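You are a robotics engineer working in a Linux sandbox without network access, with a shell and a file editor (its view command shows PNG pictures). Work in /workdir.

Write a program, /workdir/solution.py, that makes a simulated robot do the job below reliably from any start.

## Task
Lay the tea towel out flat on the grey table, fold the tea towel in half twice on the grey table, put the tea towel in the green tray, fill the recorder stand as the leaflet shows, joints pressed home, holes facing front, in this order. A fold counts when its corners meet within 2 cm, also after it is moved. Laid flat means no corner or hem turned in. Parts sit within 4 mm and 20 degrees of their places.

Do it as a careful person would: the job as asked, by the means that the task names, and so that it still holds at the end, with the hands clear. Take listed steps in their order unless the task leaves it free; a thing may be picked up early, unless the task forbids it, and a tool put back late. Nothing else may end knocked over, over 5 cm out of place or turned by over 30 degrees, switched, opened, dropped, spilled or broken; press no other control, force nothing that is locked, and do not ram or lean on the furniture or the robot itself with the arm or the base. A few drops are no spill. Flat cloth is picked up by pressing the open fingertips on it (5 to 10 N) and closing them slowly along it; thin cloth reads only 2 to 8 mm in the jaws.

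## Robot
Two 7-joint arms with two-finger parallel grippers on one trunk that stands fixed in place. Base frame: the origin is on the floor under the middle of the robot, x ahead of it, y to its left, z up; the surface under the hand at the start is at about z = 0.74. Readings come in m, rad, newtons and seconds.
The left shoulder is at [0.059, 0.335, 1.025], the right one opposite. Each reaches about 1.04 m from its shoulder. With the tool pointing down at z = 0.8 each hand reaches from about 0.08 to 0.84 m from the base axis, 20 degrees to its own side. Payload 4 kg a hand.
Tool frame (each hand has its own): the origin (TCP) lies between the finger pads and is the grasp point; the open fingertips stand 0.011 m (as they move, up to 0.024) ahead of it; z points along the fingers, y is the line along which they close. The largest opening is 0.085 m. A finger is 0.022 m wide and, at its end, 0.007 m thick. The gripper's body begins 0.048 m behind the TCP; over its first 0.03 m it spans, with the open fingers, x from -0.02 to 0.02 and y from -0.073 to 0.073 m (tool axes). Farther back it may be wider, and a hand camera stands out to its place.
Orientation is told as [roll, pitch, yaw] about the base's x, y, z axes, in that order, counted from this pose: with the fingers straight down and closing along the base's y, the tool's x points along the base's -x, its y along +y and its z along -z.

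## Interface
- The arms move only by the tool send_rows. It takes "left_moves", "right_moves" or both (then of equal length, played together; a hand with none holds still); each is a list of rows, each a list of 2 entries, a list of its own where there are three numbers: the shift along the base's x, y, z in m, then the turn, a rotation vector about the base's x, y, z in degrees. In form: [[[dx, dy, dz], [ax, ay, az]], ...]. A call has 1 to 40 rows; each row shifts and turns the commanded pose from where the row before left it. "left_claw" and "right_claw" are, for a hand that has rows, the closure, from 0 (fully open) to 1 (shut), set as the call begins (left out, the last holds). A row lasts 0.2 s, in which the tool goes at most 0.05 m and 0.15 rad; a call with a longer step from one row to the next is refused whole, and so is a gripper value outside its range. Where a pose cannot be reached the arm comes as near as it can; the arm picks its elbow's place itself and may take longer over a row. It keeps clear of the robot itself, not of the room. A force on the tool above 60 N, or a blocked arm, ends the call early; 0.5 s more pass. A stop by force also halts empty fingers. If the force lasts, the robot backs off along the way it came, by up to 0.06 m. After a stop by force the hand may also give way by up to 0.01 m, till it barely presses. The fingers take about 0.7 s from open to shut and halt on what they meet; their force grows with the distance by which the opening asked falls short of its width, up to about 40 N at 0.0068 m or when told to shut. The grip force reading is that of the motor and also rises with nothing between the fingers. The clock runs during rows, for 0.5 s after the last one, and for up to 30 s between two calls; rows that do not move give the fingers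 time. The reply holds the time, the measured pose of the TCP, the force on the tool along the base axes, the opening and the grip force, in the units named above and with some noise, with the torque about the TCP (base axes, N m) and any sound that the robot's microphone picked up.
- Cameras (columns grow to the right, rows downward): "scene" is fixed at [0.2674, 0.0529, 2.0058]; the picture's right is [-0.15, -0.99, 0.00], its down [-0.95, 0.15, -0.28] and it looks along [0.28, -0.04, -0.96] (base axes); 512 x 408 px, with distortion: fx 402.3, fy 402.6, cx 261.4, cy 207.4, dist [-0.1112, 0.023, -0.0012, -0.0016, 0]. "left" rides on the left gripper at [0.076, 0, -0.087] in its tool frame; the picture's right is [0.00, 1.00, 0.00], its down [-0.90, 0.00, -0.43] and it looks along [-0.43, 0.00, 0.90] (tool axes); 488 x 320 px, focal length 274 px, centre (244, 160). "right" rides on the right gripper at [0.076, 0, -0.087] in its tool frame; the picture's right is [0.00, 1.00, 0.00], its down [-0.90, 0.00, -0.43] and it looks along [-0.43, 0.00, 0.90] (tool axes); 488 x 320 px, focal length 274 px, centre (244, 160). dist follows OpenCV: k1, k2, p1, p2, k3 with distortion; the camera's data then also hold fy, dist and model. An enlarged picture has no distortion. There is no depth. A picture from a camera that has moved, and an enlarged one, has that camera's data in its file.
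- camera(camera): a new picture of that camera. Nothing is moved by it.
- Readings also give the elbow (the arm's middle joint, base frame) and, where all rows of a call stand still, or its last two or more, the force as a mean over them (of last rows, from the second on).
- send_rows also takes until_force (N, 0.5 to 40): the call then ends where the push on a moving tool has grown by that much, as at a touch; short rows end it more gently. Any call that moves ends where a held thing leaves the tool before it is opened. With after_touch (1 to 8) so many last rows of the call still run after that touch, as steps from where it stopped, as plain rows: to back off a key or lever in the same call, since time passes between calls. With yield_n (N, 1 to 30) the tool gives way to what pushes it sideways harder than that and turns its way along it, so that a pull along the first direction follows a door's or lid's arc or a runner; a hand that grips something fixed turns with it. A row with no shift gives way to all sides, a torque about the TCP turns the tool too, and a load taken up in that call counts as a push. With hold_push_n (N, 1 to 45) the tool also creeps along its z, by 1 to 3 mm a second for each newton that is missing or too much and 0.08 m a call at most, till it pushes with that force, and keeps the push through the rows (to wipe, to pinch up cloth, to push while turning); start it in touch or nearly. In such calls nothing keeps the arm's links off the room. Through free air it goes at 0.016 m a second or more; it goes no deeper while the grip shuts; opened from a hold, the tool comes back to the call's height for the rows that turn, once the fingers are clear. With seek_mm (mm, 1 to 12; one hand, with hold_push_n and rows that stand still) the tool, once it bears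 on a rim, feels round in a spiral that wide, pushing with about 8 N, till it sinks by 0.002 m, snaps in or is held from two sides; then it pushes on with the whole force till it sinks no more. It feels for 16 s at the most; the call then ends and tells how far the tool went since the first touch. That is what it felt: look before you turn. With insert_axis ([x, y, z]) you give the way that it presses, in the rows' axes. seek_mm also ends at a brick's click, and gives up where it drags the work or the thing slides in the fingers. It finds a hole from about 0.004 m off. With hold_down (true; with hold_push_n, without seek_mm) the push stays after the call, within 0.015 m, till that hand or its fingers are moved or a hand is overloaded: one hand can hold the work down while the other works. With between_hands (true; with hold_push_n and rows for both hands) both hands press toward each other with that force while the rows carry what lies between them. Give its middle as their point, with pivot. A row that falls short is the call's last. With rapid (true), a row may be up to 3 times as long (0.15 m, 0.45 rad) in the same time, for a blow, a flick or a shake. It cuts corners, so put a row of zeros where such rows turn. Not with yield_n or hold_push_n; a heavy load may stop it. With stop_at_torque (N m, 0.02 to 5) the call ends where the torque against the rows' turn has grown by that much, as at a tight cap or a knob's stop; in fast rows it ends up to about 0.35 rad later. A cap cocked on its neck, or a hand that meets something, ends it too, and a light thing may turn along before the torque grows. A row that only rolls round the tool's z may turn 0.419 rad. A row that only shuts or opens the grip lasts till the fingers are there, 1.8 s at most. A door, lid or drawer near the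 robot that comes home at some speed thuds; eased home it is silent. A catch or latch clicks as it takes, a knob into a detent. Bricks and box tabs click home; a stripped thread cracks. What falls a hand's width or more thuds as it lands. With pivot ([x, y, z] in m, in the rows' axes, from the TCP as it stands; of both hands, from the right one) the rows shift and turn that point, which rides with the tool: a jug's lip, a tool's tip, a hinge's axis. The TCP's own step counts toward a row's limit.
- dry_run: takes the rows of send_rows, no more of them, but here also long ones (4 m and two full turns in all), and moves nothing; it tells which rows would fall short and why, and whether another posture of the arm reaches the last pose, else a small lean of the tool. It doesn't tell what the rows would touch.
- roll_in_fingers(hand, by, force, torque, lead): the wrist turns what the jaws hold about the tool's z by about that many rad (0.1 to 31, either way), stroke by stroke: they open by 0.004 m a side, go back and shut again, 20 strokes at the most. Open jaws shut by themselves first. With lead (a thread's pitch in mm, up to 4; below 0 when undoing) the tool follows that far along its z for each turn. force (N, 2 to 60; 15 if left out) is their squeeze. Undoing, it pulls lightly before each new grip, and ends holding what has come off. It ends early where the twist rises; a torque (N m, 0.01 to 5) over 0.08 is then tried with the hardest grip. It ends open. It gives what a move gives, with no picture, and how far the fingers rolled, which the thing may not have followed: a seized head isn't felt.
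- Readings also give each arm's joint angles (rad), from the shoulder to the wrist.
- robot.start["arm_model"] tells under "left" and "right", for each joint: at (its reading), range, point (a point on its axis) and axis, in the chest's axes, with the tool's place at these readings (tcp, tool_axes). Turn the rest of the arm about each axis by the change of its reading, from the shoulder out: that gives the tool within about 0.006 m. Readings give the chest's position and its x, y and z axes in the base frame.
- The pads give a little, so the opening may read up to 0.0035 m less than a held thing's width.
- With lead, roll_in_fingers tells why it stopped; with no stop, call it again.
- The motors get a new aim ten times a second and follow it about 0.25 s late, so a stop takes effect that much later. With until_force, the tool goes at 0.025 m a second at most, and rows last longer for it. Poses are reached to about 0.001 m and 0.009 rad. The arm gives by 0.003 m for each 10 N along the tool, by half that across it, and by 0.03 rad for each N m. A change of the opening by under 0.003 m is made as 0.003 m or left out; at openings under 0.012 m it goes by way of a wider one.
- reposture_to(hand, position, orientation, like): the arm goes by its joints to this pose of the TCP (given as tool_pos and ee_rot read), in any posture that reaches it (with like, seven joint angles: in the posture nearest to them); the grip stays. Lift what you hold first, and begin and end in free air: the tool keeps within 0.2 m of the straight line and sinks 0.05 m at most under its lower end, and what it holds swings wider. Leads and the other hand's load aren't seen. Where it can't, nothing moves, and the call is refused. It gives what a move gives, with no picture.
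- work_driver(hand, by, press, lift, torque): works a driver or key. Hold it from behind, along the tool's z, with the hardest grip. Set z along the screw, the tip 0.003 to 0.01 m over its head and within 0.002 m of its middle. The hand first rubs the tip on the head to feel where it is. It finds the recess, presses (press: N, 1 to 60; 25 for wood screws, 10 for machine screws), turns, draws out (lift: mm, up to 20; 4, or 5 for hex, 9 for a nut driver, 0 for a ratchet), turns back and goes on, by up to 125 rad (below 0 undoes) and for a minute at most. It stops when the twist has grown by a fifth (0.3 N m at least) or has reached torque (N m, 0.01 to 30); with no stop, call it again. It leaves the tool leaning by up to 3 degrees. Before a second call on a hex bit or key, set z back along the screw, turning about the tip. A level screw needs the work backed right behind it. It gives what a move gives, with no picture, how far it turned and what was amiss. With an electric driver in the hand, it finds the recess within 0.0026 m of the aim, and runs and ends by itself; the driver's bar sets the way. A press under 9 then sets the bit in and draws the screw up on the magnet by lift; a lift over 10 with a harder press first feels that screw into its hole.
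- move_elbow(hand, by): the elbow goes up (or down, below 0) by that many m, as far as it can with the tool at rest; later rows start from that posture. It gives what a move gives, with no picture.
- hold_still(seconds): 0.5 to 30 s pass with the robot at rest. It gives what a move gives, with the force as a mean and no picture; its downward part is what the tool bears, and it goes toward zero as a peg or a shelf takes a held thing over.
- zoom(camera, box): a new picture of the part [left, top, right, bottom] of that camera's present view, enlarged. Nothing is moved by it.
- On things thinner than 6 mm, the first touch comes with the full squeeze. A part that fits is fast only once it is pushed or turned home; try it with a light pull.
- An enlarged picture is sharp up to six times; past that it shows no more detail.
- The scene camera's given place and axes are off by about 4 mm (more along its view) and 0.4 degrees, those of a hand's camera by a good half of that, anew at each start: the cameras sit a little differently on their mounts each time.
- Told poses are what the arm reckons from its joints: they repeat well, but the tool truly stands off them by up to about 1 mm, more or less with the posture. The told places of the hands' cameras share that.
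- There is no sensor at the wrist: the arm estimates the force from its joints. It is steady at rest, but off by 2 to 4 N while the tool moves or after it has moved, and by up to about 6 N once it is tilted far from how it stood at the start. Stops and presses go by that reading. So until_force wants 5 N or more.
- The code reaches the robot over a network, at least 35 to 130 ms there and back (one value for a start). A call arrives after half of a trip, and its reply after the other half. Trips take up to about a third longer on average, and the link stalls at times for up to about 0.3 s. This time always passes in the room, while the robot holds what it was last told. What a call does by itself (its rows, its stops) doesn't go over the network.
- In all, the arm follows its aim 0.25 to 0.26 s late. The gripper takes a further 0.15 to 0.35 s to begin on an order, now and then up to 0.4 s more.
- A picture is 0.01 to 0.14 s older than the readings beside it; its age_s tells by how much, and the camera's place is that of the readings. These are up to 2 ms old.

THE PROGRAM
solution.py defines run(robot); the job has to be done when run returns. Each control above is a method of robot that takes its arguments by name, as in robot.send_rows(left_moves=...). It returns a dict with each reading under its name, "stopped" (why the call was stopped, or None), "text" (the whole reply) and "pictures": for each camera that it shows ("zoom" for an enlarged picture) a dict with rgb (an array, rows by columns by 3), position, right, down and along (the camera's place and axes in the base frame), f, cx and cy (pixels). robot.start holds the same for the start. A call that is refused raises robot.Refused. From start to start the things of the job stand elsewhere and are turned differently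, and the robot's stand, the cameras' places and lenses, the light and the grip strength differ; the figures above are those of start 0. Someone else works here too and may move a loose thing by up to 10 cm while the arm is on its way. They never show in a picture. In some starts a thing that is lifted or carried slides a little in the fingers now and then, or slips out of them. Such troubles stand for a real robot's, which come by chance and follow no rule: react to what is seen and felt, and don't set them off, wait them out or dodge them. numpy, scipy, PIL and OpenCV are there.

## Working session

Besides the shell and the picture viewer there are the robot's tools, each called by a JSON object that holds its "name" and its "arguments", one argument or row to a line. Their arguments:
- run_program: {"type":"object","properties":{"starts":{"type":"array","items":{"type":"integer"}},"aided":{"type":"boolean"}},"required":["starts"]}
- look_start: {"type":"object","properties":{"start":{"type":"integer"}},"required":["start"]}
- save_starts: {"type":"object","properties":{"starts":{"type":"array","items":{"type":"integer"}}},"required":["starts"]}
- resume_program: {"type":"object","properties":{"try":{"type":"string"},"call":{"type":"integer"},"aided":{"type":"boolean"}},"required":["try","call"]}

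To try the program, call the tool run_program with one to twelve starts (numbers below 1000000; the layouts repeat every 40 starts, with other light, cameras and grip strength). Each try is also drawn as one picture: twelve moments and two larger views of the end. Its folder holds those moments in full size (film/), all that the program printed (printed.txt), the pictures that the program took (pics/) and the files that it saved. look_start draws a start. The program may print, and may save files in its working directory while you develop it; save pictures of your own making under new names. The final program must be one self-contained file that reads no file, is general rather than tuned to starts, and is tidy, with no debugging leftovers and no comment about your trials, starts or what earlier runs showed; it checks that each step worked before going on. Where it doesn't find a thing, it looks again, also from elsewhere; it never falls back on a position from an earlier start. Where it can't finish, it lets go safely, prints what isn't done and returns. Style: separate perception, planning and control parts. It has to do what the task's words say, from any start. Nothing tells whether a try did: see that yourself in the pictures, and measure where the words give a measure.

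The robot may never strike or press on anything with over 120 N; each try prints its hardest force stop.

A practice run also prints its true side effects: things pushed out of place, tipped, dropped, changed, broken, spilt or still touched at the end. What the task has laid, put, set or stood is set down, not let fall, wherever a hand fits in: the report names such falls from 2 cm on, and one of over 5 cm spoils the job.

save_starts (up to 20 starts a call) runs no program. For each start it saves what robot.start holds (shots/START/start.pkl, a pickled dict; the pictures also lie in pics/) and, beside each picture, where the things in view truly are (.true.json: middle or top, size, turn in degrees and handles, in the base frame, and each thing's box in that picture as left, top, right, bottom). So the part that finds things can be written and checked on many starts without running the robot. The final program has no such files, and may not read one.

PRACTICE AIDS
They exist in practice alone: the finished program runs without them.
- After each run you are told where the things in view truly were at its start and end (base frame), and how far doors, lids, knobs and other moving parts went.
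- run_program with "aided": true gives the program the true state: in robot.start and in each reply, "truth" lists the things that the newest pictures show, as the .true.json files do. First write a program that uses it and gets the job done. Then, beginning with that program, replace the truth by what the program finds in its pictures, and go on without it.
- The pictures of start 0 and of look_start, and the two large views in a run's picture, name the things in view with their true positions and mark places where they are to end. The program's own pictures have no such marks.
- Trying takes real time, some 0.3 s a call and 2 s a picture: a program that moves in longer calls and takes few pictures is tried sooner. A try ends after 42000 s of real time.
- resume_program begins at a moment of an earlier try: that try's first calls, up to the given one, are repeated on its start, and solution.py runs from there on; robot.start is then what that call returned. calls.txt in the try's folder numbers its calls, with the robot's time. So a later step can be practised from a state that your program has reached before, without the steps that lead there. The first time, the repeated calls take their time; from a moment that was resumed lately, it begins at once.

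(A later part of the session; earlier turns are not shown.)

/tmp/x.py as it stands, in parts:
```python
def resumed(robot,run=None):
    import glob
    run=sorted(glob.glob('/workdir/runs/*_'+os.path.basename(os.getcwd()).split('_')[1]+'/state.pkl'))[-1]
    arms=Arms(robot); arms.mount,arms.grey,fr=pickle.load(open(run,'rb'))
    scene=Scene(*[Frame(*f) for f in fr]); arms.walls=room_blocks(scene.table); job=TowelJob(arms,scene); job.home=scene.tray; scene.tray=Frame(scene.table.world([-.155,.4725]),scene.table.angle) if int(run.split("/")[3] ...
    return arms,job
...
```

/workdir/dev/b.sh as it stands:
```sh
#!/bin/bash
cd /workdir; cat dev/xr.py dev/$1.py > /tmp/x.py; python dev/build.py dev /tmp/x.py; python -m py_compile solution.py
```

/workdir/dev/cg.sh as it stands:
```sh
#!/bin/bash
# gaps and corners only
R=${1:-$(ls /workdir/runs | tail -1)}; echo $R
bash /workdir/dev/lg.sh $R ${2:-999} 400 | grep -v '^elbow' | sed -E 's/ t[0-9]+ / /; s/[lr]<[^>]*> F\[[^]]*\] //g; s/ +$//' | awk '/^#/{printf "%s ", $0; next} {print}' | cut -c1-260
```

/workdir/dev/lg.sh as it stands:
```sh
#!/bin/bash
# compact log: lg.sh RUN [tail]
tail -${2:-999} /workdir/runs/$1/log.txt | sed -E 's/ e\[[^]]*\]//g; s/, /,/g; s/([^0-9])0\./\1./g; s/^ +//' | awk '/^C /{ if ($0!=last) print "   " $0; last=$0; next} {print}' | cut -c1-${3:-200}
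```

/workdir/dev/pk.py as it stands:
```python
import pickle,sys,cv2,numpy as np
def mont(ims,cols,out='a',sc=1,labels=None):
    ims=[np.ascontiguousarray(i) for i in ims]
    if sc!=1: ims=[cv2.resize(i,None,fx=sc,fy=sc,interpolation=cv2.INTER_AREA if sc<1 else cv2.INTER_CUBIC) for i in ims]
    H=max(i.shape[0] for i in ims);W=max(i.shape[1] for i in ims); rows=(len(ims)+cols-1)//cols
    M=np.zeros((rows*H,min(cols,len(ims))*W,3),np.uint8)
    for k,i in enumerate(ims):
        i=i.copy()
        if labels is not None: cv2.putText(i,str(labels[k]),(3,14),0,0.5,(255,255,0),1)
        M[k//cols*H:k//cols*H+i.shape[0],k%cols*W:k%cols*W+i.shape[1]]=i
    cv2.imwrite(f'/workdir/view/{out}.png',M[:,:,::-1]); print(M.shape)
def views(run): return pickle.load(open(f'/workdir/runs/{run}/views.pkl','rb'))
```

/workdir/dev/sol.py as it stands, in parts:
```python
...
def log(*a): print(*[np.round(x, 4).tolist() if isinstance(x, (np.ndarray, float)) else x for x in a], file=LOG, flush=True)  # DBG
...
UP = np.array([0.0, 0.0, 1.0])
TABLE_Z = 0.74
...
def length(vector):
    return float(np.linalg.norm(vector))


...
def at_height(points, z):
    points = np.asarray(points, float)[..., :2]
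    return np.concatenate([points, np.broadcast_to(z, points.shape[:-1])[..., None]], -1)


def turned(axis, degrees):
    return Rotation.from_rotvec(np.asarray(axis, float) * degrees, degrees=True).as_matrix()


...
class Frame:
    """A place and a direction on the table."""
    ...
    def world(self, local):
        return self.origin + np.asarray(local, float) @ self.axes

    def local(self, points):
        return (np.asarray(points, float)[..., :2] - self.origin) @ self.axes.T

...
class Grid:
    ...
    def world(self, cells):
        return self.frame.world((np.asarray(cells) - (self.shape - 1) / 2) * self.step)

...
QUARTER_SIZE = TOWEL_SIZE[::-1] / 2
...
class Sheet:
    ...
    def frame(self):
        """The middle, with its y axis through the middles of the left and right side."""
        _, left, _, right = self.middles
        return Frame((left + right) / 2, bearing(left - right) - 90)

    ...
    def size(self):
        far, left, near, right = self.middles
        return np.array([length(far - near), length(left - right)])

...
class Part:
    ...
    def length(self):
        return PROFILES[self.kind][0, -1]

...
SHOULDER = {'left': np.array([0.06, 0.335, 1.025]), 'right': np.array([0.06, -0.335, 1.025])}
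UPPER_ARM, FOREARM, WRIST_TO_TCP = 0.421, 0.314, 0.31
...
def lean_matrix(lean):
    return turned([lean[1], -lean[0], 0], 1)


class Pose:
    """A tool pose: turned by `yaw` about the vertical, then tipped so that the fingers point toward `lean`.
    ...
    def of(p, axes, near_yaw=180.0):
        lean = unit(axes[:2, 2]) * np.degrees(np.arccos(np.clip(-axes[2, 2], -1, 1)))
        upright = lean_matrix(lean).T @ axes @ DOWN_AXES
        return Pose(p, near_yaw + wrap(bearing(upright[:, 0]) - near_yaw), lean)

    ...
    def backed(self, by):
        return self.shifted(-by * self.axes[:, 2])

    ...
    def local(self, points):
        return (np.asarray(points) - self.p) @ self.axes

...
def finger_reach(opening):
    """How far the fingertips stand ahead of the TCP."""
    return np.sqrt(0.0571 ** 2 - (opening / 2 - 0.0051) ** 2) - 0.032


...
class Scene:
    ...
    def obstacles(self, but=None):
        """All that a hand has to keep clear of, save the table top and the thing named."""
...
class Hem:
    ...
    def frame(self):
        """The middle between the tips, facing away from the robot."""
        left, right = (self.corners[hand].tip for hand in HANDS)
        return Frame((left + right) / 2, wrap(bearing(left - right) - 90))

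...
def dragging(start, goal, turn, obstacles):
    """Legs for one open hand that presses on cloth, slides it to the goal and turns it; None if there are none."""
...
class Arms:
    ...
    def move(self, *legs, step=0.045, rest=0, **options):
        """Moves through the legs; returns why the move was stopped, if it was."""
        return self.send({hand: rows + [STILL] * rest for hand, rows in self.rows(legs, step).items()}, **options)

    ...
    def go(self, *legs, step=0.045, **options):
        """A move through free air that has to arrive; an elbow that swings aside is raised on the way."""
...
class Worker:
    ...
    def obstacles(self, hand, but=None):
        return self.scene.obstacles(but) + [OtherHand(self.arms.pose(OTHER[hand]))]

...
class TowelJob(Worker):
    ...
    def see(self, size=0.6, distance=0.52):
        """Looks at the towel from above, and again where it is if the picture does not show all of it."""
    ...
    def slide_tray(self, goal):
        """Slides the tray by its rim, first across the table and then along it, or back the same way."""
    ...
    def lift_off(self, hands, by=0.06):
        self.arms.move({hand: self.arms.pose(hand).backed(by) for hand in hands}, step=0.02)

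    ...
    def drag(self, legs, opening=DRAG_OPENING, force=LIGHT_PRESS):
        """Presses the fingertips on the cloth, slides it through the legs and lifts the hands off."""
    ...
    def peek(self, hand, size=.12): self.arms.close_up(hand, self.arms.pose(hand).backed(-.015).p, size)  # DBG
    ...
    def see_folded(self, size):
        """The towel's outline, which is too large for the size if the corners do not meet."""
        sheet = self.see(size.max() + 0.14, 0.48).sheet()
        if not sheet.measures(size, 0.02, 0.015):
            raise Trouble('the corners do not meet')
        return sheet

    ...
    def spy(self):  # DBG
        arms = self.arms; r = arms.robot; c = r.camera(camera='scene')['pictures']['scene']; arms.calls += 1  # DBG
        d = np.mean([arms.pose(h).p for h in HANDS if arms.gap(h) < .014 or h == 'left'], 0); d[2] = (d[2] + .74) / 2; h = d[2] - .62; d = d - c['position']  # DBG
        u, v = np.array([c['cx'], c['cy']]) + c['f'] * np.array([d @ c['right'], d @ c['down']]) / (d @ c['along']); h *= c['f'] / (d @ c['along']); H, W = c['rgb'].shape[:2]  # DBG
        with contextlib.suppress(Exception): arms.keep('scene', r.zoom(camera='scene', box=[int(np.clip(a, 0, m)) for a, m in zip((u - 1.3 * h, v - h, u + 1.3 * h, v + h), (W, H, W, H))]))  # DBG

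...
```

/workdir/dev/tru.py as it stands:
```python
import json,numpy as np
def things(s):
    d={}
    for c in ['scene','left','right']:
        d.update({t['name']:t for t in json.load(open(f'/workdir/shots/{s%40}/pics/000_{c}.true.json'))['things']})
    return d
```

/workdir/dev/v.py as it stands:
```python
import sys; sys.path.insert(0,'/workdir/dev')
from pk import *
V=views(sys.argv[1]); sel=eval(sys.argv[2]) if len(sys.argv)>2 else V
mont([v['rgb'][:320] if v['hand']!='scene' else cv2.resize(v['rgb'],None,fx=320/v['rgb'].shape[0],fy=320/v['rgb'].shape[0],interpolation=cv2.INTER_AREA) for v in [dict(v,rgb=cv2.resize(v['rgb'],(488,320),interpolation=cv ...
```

View /workdir/view/a.png

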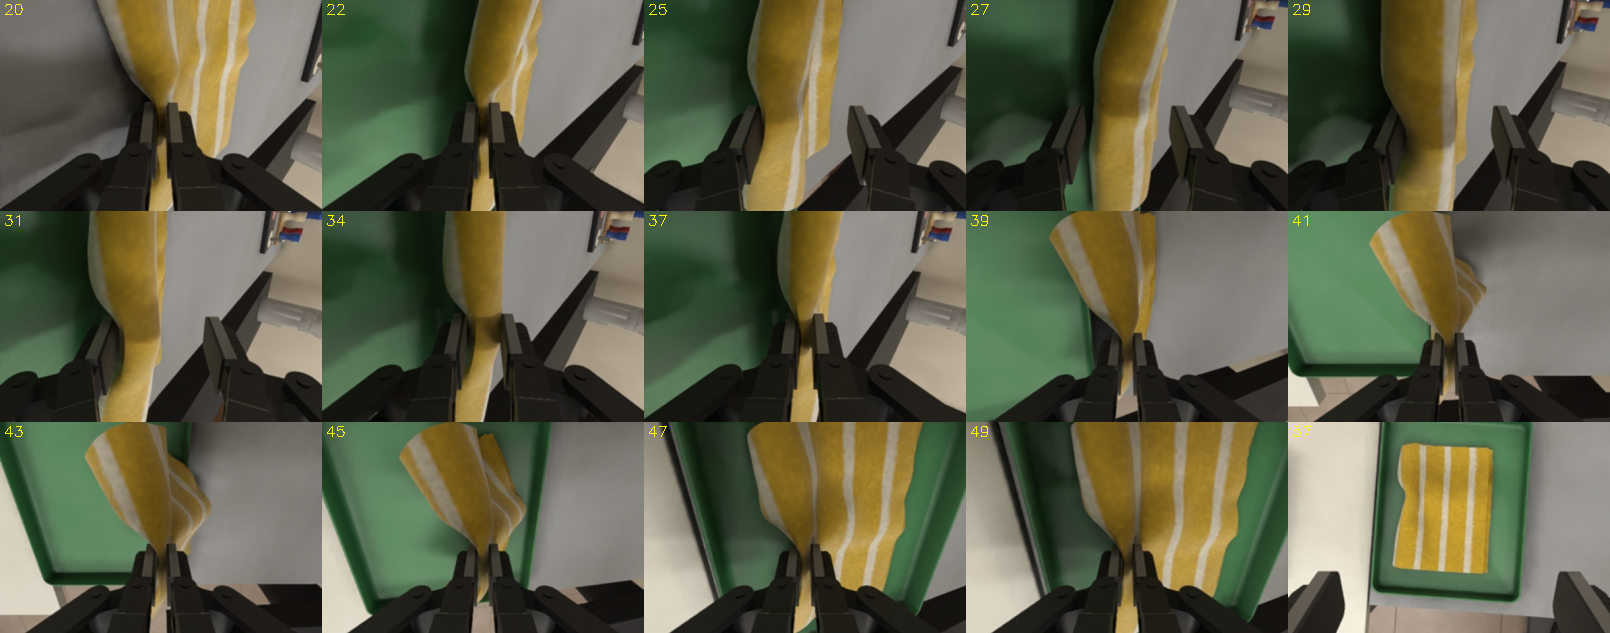

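```bash
cd /workdir
bash dev/cg.sh 078_start9 70 | tail -32; python dev/v.py 078_start9 '[v for v in V if v["call"]>165][:10]' 5 .66
```

```text
#65 g.0659    C [[277,288,0],[274,287,2],[275,288,4],[276,290,-4],.756]
#66 g.0853 SEE area .0284 sides [.1413,.1955,.1436,.1988] fault .0042 skew .0042
TRUE open .25 top .756 03 12 01 23 02 13 [4,2,3,8,4,7]
QUARTER [[.1794,-.0046],[-.0161,-.0025],[-.0211,-.146],[.1778,-.1459]] CALLS 67
#68 g.05 #70 g.05 #73 g.05 #74 g.05 #76 g.05    C [[293,280,28],[291,278,35],[291,278,38],[292,275,21],.778]
#78 g.0353    C [[287,279,29],[283,278,34],[282,278,37],[289,274,20],.777]
#79 g.0199    C [[285,279,28],[282,279,33],[281,278,36],[289,274,20],.776]
#80 g.0101    C [[284,281,25],[280,282,29],[280,282,31],[288,276,18],.771]
#81 g.0036    C [[283,285,22],[280,287,24],[279,287,26],[288,279,15],.766]
#83 g.0036    C [[361,211,300],[362,211,302],[364,211,303],[363,214,288],1.043]
#86 g.0036    C [[307,413,300],[306,416,301],[306,418,303],[305,416,288],1.043]
#89 g.0036    C [[303,427,252],[302,430,253],[302,432,254],[301,430,240],.994]
#92 g.0036    C [[362,465,190],[361,468,192],[361,470,193],[360,468,178],.933]
#95 g.0036    C [[548,584,46],[547,587,47],[547,589,49],[546,587,34],.789]
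#98 g.0397    C [[565,588,41],[561,597,42],[561,600,43],[547,586,41],.786]
#99 g.0397    C [[574,603,21],[580,614,7],[584,617,6],[559,599,22],.787]
#100 g.0853 SEE area .0247 sides [.1373,.234,.1357,.1462] fault .0218 skew .0038
TRUE open .21 top .787 03 12 01 23 02 13 [15,5,18,34,22,29]
Traceback (most recent call last):
File "solution.py",line 2406,in run
try: test(robot)
~~~~^^^^^^^
File "solution.py",line 2412,in test
job.fold_once(job.see().sheet()); job.stow(job.fold_again())
~~~~~~~~^^^^^^^^^^^^^^^^^^
File "solution.py",line 2088,in stow
corners = self.see_folded(QUARTER_SIZE).corners
~~~~~~~~~~~~~~~^^^^^^^^^^^^^^
File "solution.py",line 2072,in see_folded
raise Trouble('the corners do not meet')
<run_path>.Trouble: the corners do not meet
Traceback (most recent call last):
  File "/workdir/dev/v.py", line 4, in <module>
    mont([v['rgb'][:320] if v['hand']!='scene' else cv2.resize(v['rgb'],None,fx=320/v['rgb'].shape[0],fy=320/v['rgb'].shape[0],interpolation=cv2.INTER_AREA) for v in [dict(v,rgb=cv2.resize(v['rgb'],(488,320),interpolation=cv2.INTER_AREA)) if v['hand']!='scene' else v for v in sel]],int(sys.argv[3]) if len(sys.argv)>3 else 4,sc=float(sys.argv[4]) if len(sys.argv)>4 else .8,labels=[v['call'] for v in sel])
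    ~~~~^^^^^^^^^^^^^^^^^^^^^^^^^^^^^^^^^^^^^^^^^^^^^^^^^^^^^^^^^^^^^^^^^^^^^^^^^^^^^^^^^^^^^^^^^^^^^^^^^^^^^^^^^^^^^^^^^^^^^^^^^^^^^^^^^^^^^^^^^^^^^^^^^^^^^^^^^^^^^^^^^^^^^^^^^^^^^^^^^^^^^^^^^^^^^^^^^^^^^^^^^^^^^^^^^^^^^^^^^^^^^^^^^^^^^^^^^^^^^^^^^^^^^^^^^^^^^^^^^^^^^^^^^^^^^^^^^^^^^^^^^^^^^^^^^^^^^^^^^^^^^^^^^^^^^^^^^^^^^^^^^^^^^^^^^^^^^^^^^^^^^^^^^^^^^^^^^^^^^^^^^^^^^^^^^^^^^^^^^^^^^^^^^^^^^^^^^^^^^^^
  File "/workdir/dev/pk.py", line 5, in mont
    H=max(i.shape[0] for i in ims);W=max(i.shape[1] for i in ims); rows=(len(ims)+cols-1)//cols
ValueError: max() iterable argument is empty
```

View /workdir/view/a.png

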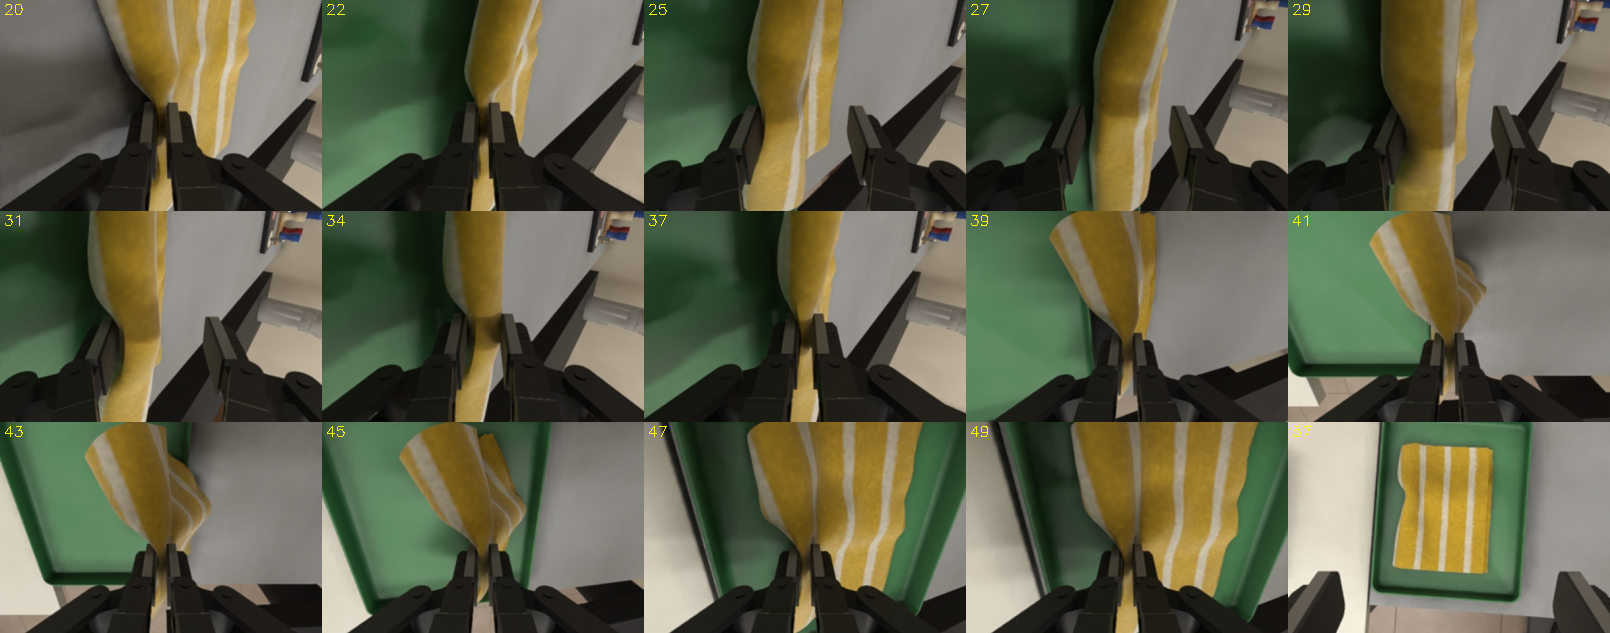

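```bash
cd /workdir && python dev/v.py 078_start9 '[v for v in V if v["call"]>70 and (v["hand"]!="scene" or v["call"] in (85,91,94,97))][:8]' 4 .8
```

```text
(512, 1560, 3)
```

View /workdir/view/a.png

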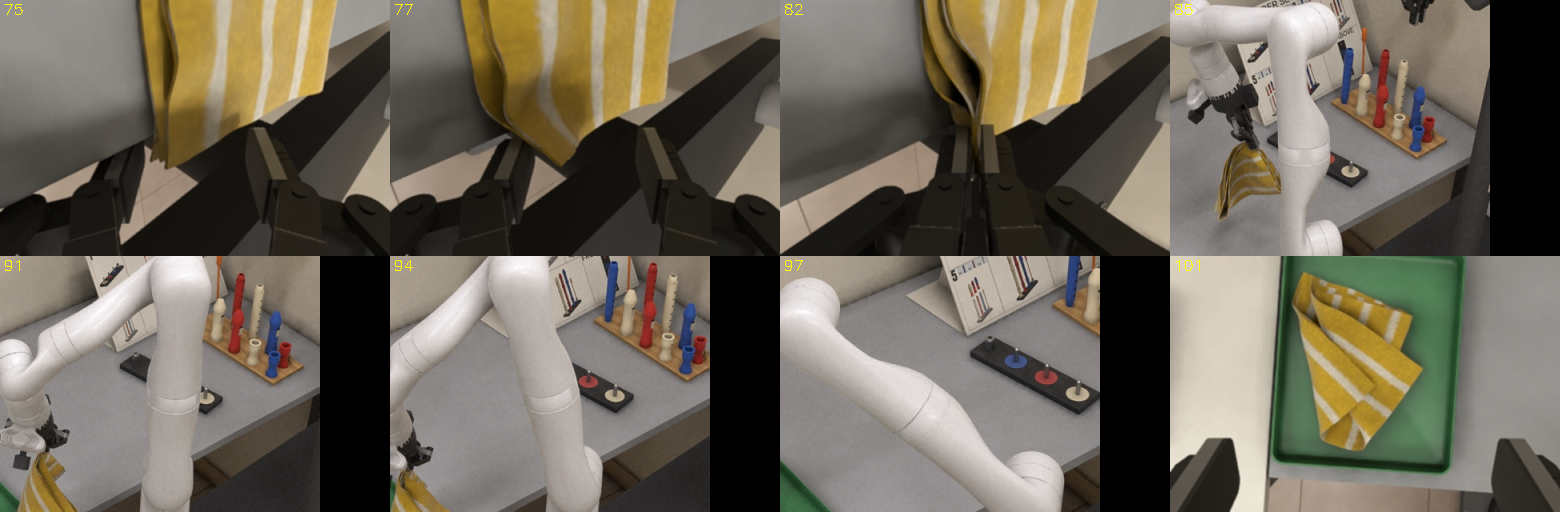

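```bash
cd /workdir && bash dev/cg.sh 081_start9 | tail -22; bash dev/cg.sh 080_start9 | tail -14;  bash dev/cg.sh 079_start9 | tail -22 | head -14
```

```text
#26 g.0853 #27 g.0036    C [[548,208,3],[549,216,5],[549,218,6],[550,206,1],.836]
#30 g.0036    C [[546,302,2],[548,312,12],[550,309,19],[549,302,1],.891]
#33 g.0036    C [[549,380,2],[551,392,14],[554,390,20],[551,382,1],.895]
#36 g.0036    C [[550,399,11],[553,410,32],[557,414,38],[553,404,11],.906]
#39 g.0036    C [[555,430,6],[559,453,10],[565,459,10],[559,435,5],.84]
#42 g.0036    C [[554,429,6],[559,452,10],[566,458,10],[559,433,5],.784]
#45 g.0036    C [[554,430,6],[559,453,10],[565,459,10],[559,434,5],.775]
#48 g.0244    C [[554,430,6],[559,453,10],[565,459,10],[559,434,5],.774]
#49 g.0244    C [[554,430,6],[559,453,10],[565,459,10],[559,434,5],.765]
#50 g.0244 #51 g.0853 #52 g.0853 SEE area .0329 sides [.1679,.2022,.1558,.2015] fault .0083 skew .0061
TRUE open .28 top .765 03 12 01 23 02 13 [6,8,23,26,31,19]
Traceback (most recent call last):
File "solution.py",line 2406,in run
try: test(robot)
~~~~^^^^^^^
File "solution.py",line 2424,in test
job.lift_off(['left']); job.place=tray.origin; job.see_folded(QUARTER_SIZE)
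~~~~~~~~~~~~~~^^^^^^^^^^^^^^
File "solution.py",line 2072,in see_folded
raise Trouble('the corners do not meet')
<run_path>.Trouble: the corners do not meet

job.travel('right',viewpoint('right',at_height(tray.world([0,-.1]),.8),250,60,.5,job.obstacles('right')),opening=WIDEST)
~~~~~~~~~~^^^^^^^^^^^^^^^^^^^^^^^^^^^^^^^^^^^^^^^^^^^^^^^^^^^^^^^^^^^^^^^^^^^^^^^^^^^^^^^^^^^^^^^^^^^^^^^^^^^^^^^^^^^^^^
File "solution.py",line 1750,in travel
way = route(hand,self.arms.pose(hand),goal,balls,self.obstacles(hand,but))
File "solution.py",line 1047,in route
beside_wall = min(clearance(placed(balls,pose),walls) for pose in (start,goal))
File "solution.py",line 1047,in <genexpr>
beside_wall = min(clearance(placed(balls,pose),walls) for pose in (start,goal))
~~~~~~^^^^^^^^^^^^^
File "solution.py",line 944,in placed
return np.column_stack([pose.world(balls[:,:3]),balls[:,3]])
^^^^^^^^^^
AttributeError: 'NoneType' object has no attribute 'world'

#2 g.0659    C [[556,277,3],[556,279,4],[557,277,5],[558,279,1],.755]
#3 g.0668 6    C [[556,277,3],[556,279,4],[557,277,5],[558,279,1],.756]
#4 g.0668 6    C [[552,167,3],[554,168,4],[552,166,5],[554,165,1],.755]
#5 g.0659    C [[552,167,3],[554,168,4],[552,167,5],[554,165,1],.755]
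#6 g.0853 #9 g.0853 SEE area .0283 sides [.1431,.1975,.1413,.1962] fault .0034 skew .0019
TRUE open .26 top .755 03 12 01 23 02 13 [3,2,2,4,2,4]
CALLS 10
#11 g.05 #12 g.05 #14 g.05    C [[552,167,3],[555,168,4],[553,166,5],[555,165,1],.758]
#16 g.05    C [[552,167,3],[555,168,4],[553,166,5],[555,165,1],.767]
#18 g.05    C [[552,167,3],[555,168,4],[553,167,5],[555,165,1],.775]
#20 g.0353 #21 g.0199 #22 g.0124    C [[552,167,3],[555,169,4],[553,167,5],[555,166,1],.769]
#23 g.0101    C [[552,168,3],[555,169,4],[553,169,6],[555,166,1],.766]
#25 g.0101    C [[541,234,3],[543,235,4],[541,237,6],[543,232,1],.799]
#27 g.0101    C [[551,343,3],[553,345,4],[553,348,6],[553,341,1],.803]
```

```bash
cd /workdir
cat dev/t18.py dev/lay.py
cat > dev/x4.py <<'E'

def slanted(frame, point, lean, slant, opening=0):
    axes = turned(UP, frame.angle) @ lean_matrix([lean, 0]) @ Pose(UP, 90, [0, -slant]).axes
    tip = at_height(frame.world(point[:2]), TABLE_Z + point[2])
    side = np.sign(axes[:2, 1] @ frame.axes[0])
    return Pose.of(tip + axes @ [0, side * opening / 2, -finger_reach(opening)], axes, frame.angle + 90)

def test(robot):
    arms,job=resumed(robot); arms.watch=1; job.place=np.array([.49,.18]); table=job.scene.table
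    job.slide_tray(Frame(table.world([-.02,.4725]),table.angle)); tray=job.scene.tray
    for y in np.arange(.15,.5,.01):
        E=Frame(table.world([-.32,y]),table.angle)
        if length(slanted(E,(-.04,-.012,.05),45,45).backed(WRIST_TO_TCP).p-SHOULDER['left'])>.3: break
    sheet=job.see_folded(QUARTER_SIZE); F=sheet.frame
    job.drag(dragging(F.origin, E.world([sheet.size[0]/2-.026,0]), table.angle-F.angle, job.scene.obstacles()))
    sheet=job.see(.34,.48).sheet(); log('CALLS',arms.calls,y,E.local(sheet.corners)); w=.05
    P=lambda x,z,w=w,lean=45,F=E: {'left':slanted(F,(x,-.012,z),lean,45,w)}
    arms.go(P(.05,.2,w,0),P(-.04,.05),opening=w); log(np.degrees(arms.now['left_joint angles']).round())
    arms.move(P(-.042,-.035),P(-.012,-.038),step=.01); job.peek('left')
    arms.move(P(-.012,-.005),step=.006); job.peek('left')
    arms.move(P(-.011,.014),P(-.004,.018),step=.006); job.peek('left')
    for o in (.035,.02,.01,0): arms.move(P(-.004,.018,o),step=.003,opening=o); o in (.02,0) and job.peek('left')
    arms.move(P(.03,.08,0,25),P(.09,.14,0,0),P(.12,.19,0,0),step=.012); job.peek('left',.25); job.spy()
    T=Frame(tray.origin,tray.angle+90)
    arms.go(*[P(0,.19,0,0,Frame(r[:2],r[2])) for r in np.linspace((*E.world([.12,0]),E.angle),(*T.world([.085,0]),T.angle),5)],step=.015); job.peek('left',.25); log(np.degrees(arms.now['left_joint angles']).round())
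    for x,z,l in ((.085,.14,0),(.04,.115,10),(-.04,.04,30),(-.05,.025,35)): arms.move(P(x,z,0,l,T),step=.01); job.peek('left',.25)
    arms.move(P(x,z,.025,l,T),opening=.025,step=.004); arms.move(P(x-.025,z,.025,l,T),step=.006)
    job.lift_off(['left']); job.place=tray.origin; job.see_folded(QUARTER_SIZE)
E
bash dev/b.sh x4
```

```text
from t14 import *
lim=np.degrees(st['arm_model']['right']['range'])
for s in (map(int,sys.argv[1:]) if sys.argv[1:] else ALL):
    sc,T=scene_of(s); L=towel_lane(sc); E=ledge(sc.table,L); ob=sc.obstacles()
    try:
        sh=Sheet(Frame(L.world([.223,0]),L.angle).corners(TOWEL_SIZE),0); f=folding(sh,L,ob)
        right=f[-1]['right']; tip=right.backed(-FINGERTIP).p
        holder = right.shifted(at_height(0.006 * L.axes[0], TABLE_Z + TOUCHING + 0.003 - tip[2]))
        half = Frame(Frame(tip[:2], L.angle).world([0.024, -CREASE_INSET['right']] + HALF_SIZE * [-0.5, 0.5]), L.angle)
        goal = Frame(E.world(HALF_SIZE[::-1] * [0.5, -0.5] - [OVERHANG, 0]), E.angle - 90)
        t=turning(half,goal,holder,ob); li,shut=scooping(E,.012)
        fl=flipping(E,{'left':(-.007,-.012),'right':(-.007,-.177)},{'left':.259,'right':.259})
        vp=viewpoint('left',at_height(goal.origin,CLOTH_Z),270,15,.42,ob+[OtherHand(t[-1]['right'])])
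        so=stowing(shut[0],sc.tray)
    except Trouble as e: print(s,e); continue
    out='%2d e%.2f y%.2f rl%2d vp%d'%(s,L.origin[0],sc.table.local(E.origin)[1],length(right.lean),vp is not None)
    for h,pre,way in (('left',[vp],[vp,side_pose('left',E,(.1,.04,.2)),*li,shut[0],*[l['left'] for l in fl]]),('right',[holder],[l['right'] for l in t+fl]),('left',[vp],[vp,side_pose('left',E,(.1,.04,.2)),shut[0],*so])):
        q,H=home(h); q=CH[h].untwisting(track(h,q,[H]+pre)[-1])[-1]; Q=np.array(track(h,q,way)); D=np.degrees(Q)
        m=np.minimum(D-lim[:,0],lim[:,1]-D); P=np.array([fk(h,q)[0] for q in Q])
        arm=np.concatenate([np.linspace(p[3],p[5],6) for p in P]); arm=np.c_[arm,np.full(len(arm),.05)]
        hc=min(clearance(placed(hand_balls(SCOOP_OPENING if any(p is x for x in li) else 0),p),ob) for p in way)
        out+=' | %s j%d:%3d j3 %2d arm %.3f hand %.3f'%(h[0],m.min(0).argmin()+1,m.min(),np.abs(D[:,2]).max(),clearance(arm,ob),hc)
    print(out)
tb=Block(sc.table,TABLE_SIZE,TABLE_Z); print([round(clearance(placed(hand_balls(SCOOP_OPENING),p),[tb]),4) for p in li],[round(clearance(placed(hand_balls(0),l['left']),[tb]),4) for l in fl])
import sys; sys.path.insert(0,'/workdir/dev')
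from sol import *
from tru import things
fr=lambda t:Frame(np.array(t.get('centre',t.get('top'))[:2]),t['yaw']+90)
ALL=[s for s in range(40) if 'grey table' in things(s)]
def usual(n): return np.array([np.r_[fr(T['grey table']).local(fr(T[n]).origin),fr(T[n]).angle-fr(T['grey table']).angle] for T in map(things,ALL) if n in T])
U={n:usual(n) for n in ('leaflet','green tray')}
def scene_of(s):
    T=things(s); tb=fr(T['grey table'])
    sc=Scene(*[fr(T[n]) if n in T else Frame(tb.world(U[n].mean(0)[:2]),tb.angle+U[n].mean(0)[2]) for n in ('grey table','green tray','leaflet','recorder stand','drying board')]); sc.home=sc.tray; sc.tray=tray_berth(sc.table)
    return sc,T
if __name__=='__main__':
    for n,u in U.items(): print(n,u.min(0).round(2),u.max(0).round(2))
```

{"name": "resume_program", "arguments": {
  "try": "078_start9",
  "call": 158,
  "aided": true
}}

```text
start 9: the program ran to its end; ended at 429 s after 68 calls; force stops 0; side effects: none; picture: runs/085_start9/film.png
truly, at the start (base frame, m): tea towel middle [0.536, 0.098, 0.762], its own corners [[0.444, 0.037, 0.75], [0.486, 0.097, 0.741], [0.679, 0.073, 0.741], [0.475, 0.19, 0.741]], 24% lying open; grey table top [0.594, 0.045, 0.74], turned -94.0 degrees; towel tray top [0.505, 0.41, 0.744], turned -123.0 degrees; recorder stand middle [0.486, -0.129, 0.765], turned -83.0 degrees; cleaning rod middle [0.602, -0.411, 0.855], turned -91.0 degrees; cream foot joint middle [0.409, -0.345, 0.781], turned -91.0 degrees; red foot joint middle [0.352, -0.394, 0.781], turned 139.0 degrees; blue foot joint middle [0.345, -0.344, 0.781], turned -91.0 degrees; cream middle joint middle [0.471, -0.415, 0.835], turned -91.0 degrees; cream head joint middle [0.537, -0.348, 0.811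], turned -91.0 degrees; red middle joint middle [0.535, -0.416, 0.835], turned -91.0 degrees; red head joint middle [0.473, -0.347, 0.811], turned -91.0 degrees; blue middle joint middle [0.601, -0.35, 0.835], turned -91.0 degrees; blue head joint middle [0.407, -0.413, 0.811], turned -91.0 degrees; drying board middle [0.472, -0.381, 0.759], turned -91.0 degrees; leaflet middle [0.762, -0.326, 0.873], turned -90.0 degrees
truly, at the end (base frame, m): tea towel middle [0.596, 0.537, 0.76], its own corners [[0.591, 0.609, 0.745], [0.539, 0.567, 0.745], [0.542, 0.566, 0.746], [0.618, 0.599, 0.745]], 18% lying open; grey table top [0.594, 0.045, 0.74], turned -94.0 degrees; towel tray top [0.606, 0.517, 0.744], turned -94.0 degrees; recorder stand middle [0.486, -0.129, 0.765], turned -83.0 degrees; cleaning rod middle [0.602, -0.411, 0.855], turned -91.0 degrees; cream foot joint middle [0.409, -0.345, 0.781], turned -91.0 degrees; red foot joint middle [0.352, -0.394, 0.781], turned 139.0 degrees; blue foot joint middle [0.345, -0.344, 0.781], turned -91.0 degrees; cream middle joint middle [0.471, -0.415, 0.835], turned -91.0 degrees; cream head joint middle [0.537, -0.348, 0.811], turned -91.0 degrees; red middle joint middle [0.535, -0.416, 0.835], turned -91.0 degrees; red head joint middle [0.473, -0.347, 0.811], turned -91.0 degrees; blue middle joint middle [0.601, -0.35, 0.835], turned -91.0 degrees; blue head joint middle [0.407, -0.413, 0.811], turned -91.0 degrees; drying board middle [0.472, -0.381, 0.759], turned -91.0 degrees; green tray middle [0.606, 0.517, 0.755], turned -94.0 degrees
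```

```bash
cd /workdir && R=$(ls runs | tail -1); bash dev/cg.sh | tail -32; python dev/v.py $R 'V[3:]' 5 .66
```

```text
#17 g.0659    C [[417,478,3],[415,481,4],[417,479,5],[419,480,1],.758]
#18 g.0853 SEE area .0274 sides [.1967,.1402,.1952,.1368] fault .0041 skew .0031
TRUE open .25 top .758 03 12 01 23 02 13 [3,3,3,4,2,5]
CALLS 19 .32 [[.1163,.0965],[-.0239,.0959],[-.0197,-.0992],[.1171,-.1001]]
#20 g.05 [-114.0,70.0,-52.0,132.0,6.0,37.0,176.0]
#21 g.0525    C [[432,480,3],[431,483,4],[432,481,5],[434,482,1],.756]
#23 g.05    C [[438,480,3],[438,483,4],[438,481,5],[440,482,1],.756]
#25 g.05    C [[438,480,3],[438,483,4],[439,481,5],[440,482,1],.762]
#27 g.0353 #28 g.0199 #30 g.0101    C [[438,480,3],[438,483,4],[439,481,5],[440,482,1],.761]
#31 g.0023    C [[439,480,3],[438,483,4],[439,481,5],[440,482,1],.757]
#33 g.0021    C [[401,416,16],[414,427,14],[413,428,16],[394,406,17],.926]
#40 g.0021    C [[596,593,14],[578,597,13],[579,595,17],[613,597,16],.925]
[-35.0,31.0,10.0,103.0,-77.0,37.0,108.0]
#42 g.0021    C [[603,633,5],[554,607,5],[554,604,6],[625,615,5],.877]
#44 g.0021    C [[604,633,5],[553,608,5],[555,606,6],[631,619,7],.851]
#46 g.0021    C [[600,622,5],[545,585,5],[548,583,6],[625,611,5],.784]
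#48 g.0021    C [[594,615,5],[541,575,5],[544,573,6],[620,605,6],.779]
#50 g.0248    C [[594,616,5],[541,575,5],[544,574,6],[620,606,5],.788]
#51 g.0248    C [[591,609,5],[539,567,5],[542,566,6],[618,599,5],.784]
#52 g.0248 #56 g.0848 #60 g.0848 #64 g.0848 #67 g.0848 SEE area .0205 sides [.1232,.1575,.1541,.1445] fault .0163 skew .0338
TRUE open .18 top .784 03 12 01 23 02 13 [28,3,66,82,65,85]
Traceback (most recent call last):
File "solution.py",line 2406,in run
try: test(robot)
~~~~^^^^^^^
File "solution.py",line 2437,in test
job.lift_off(['left']); job.place=tray.origin; job.see_folded(QUARTER_SIZE)
~~~~~~~~~~~~~~^^^^^^^^^^^^^^
File "solution.py",line 2072,in see_folded
raise Trouble('the corners do not meet')
<run_path>.Trouble: the corners do not meet

(633, 1610, 3)
```

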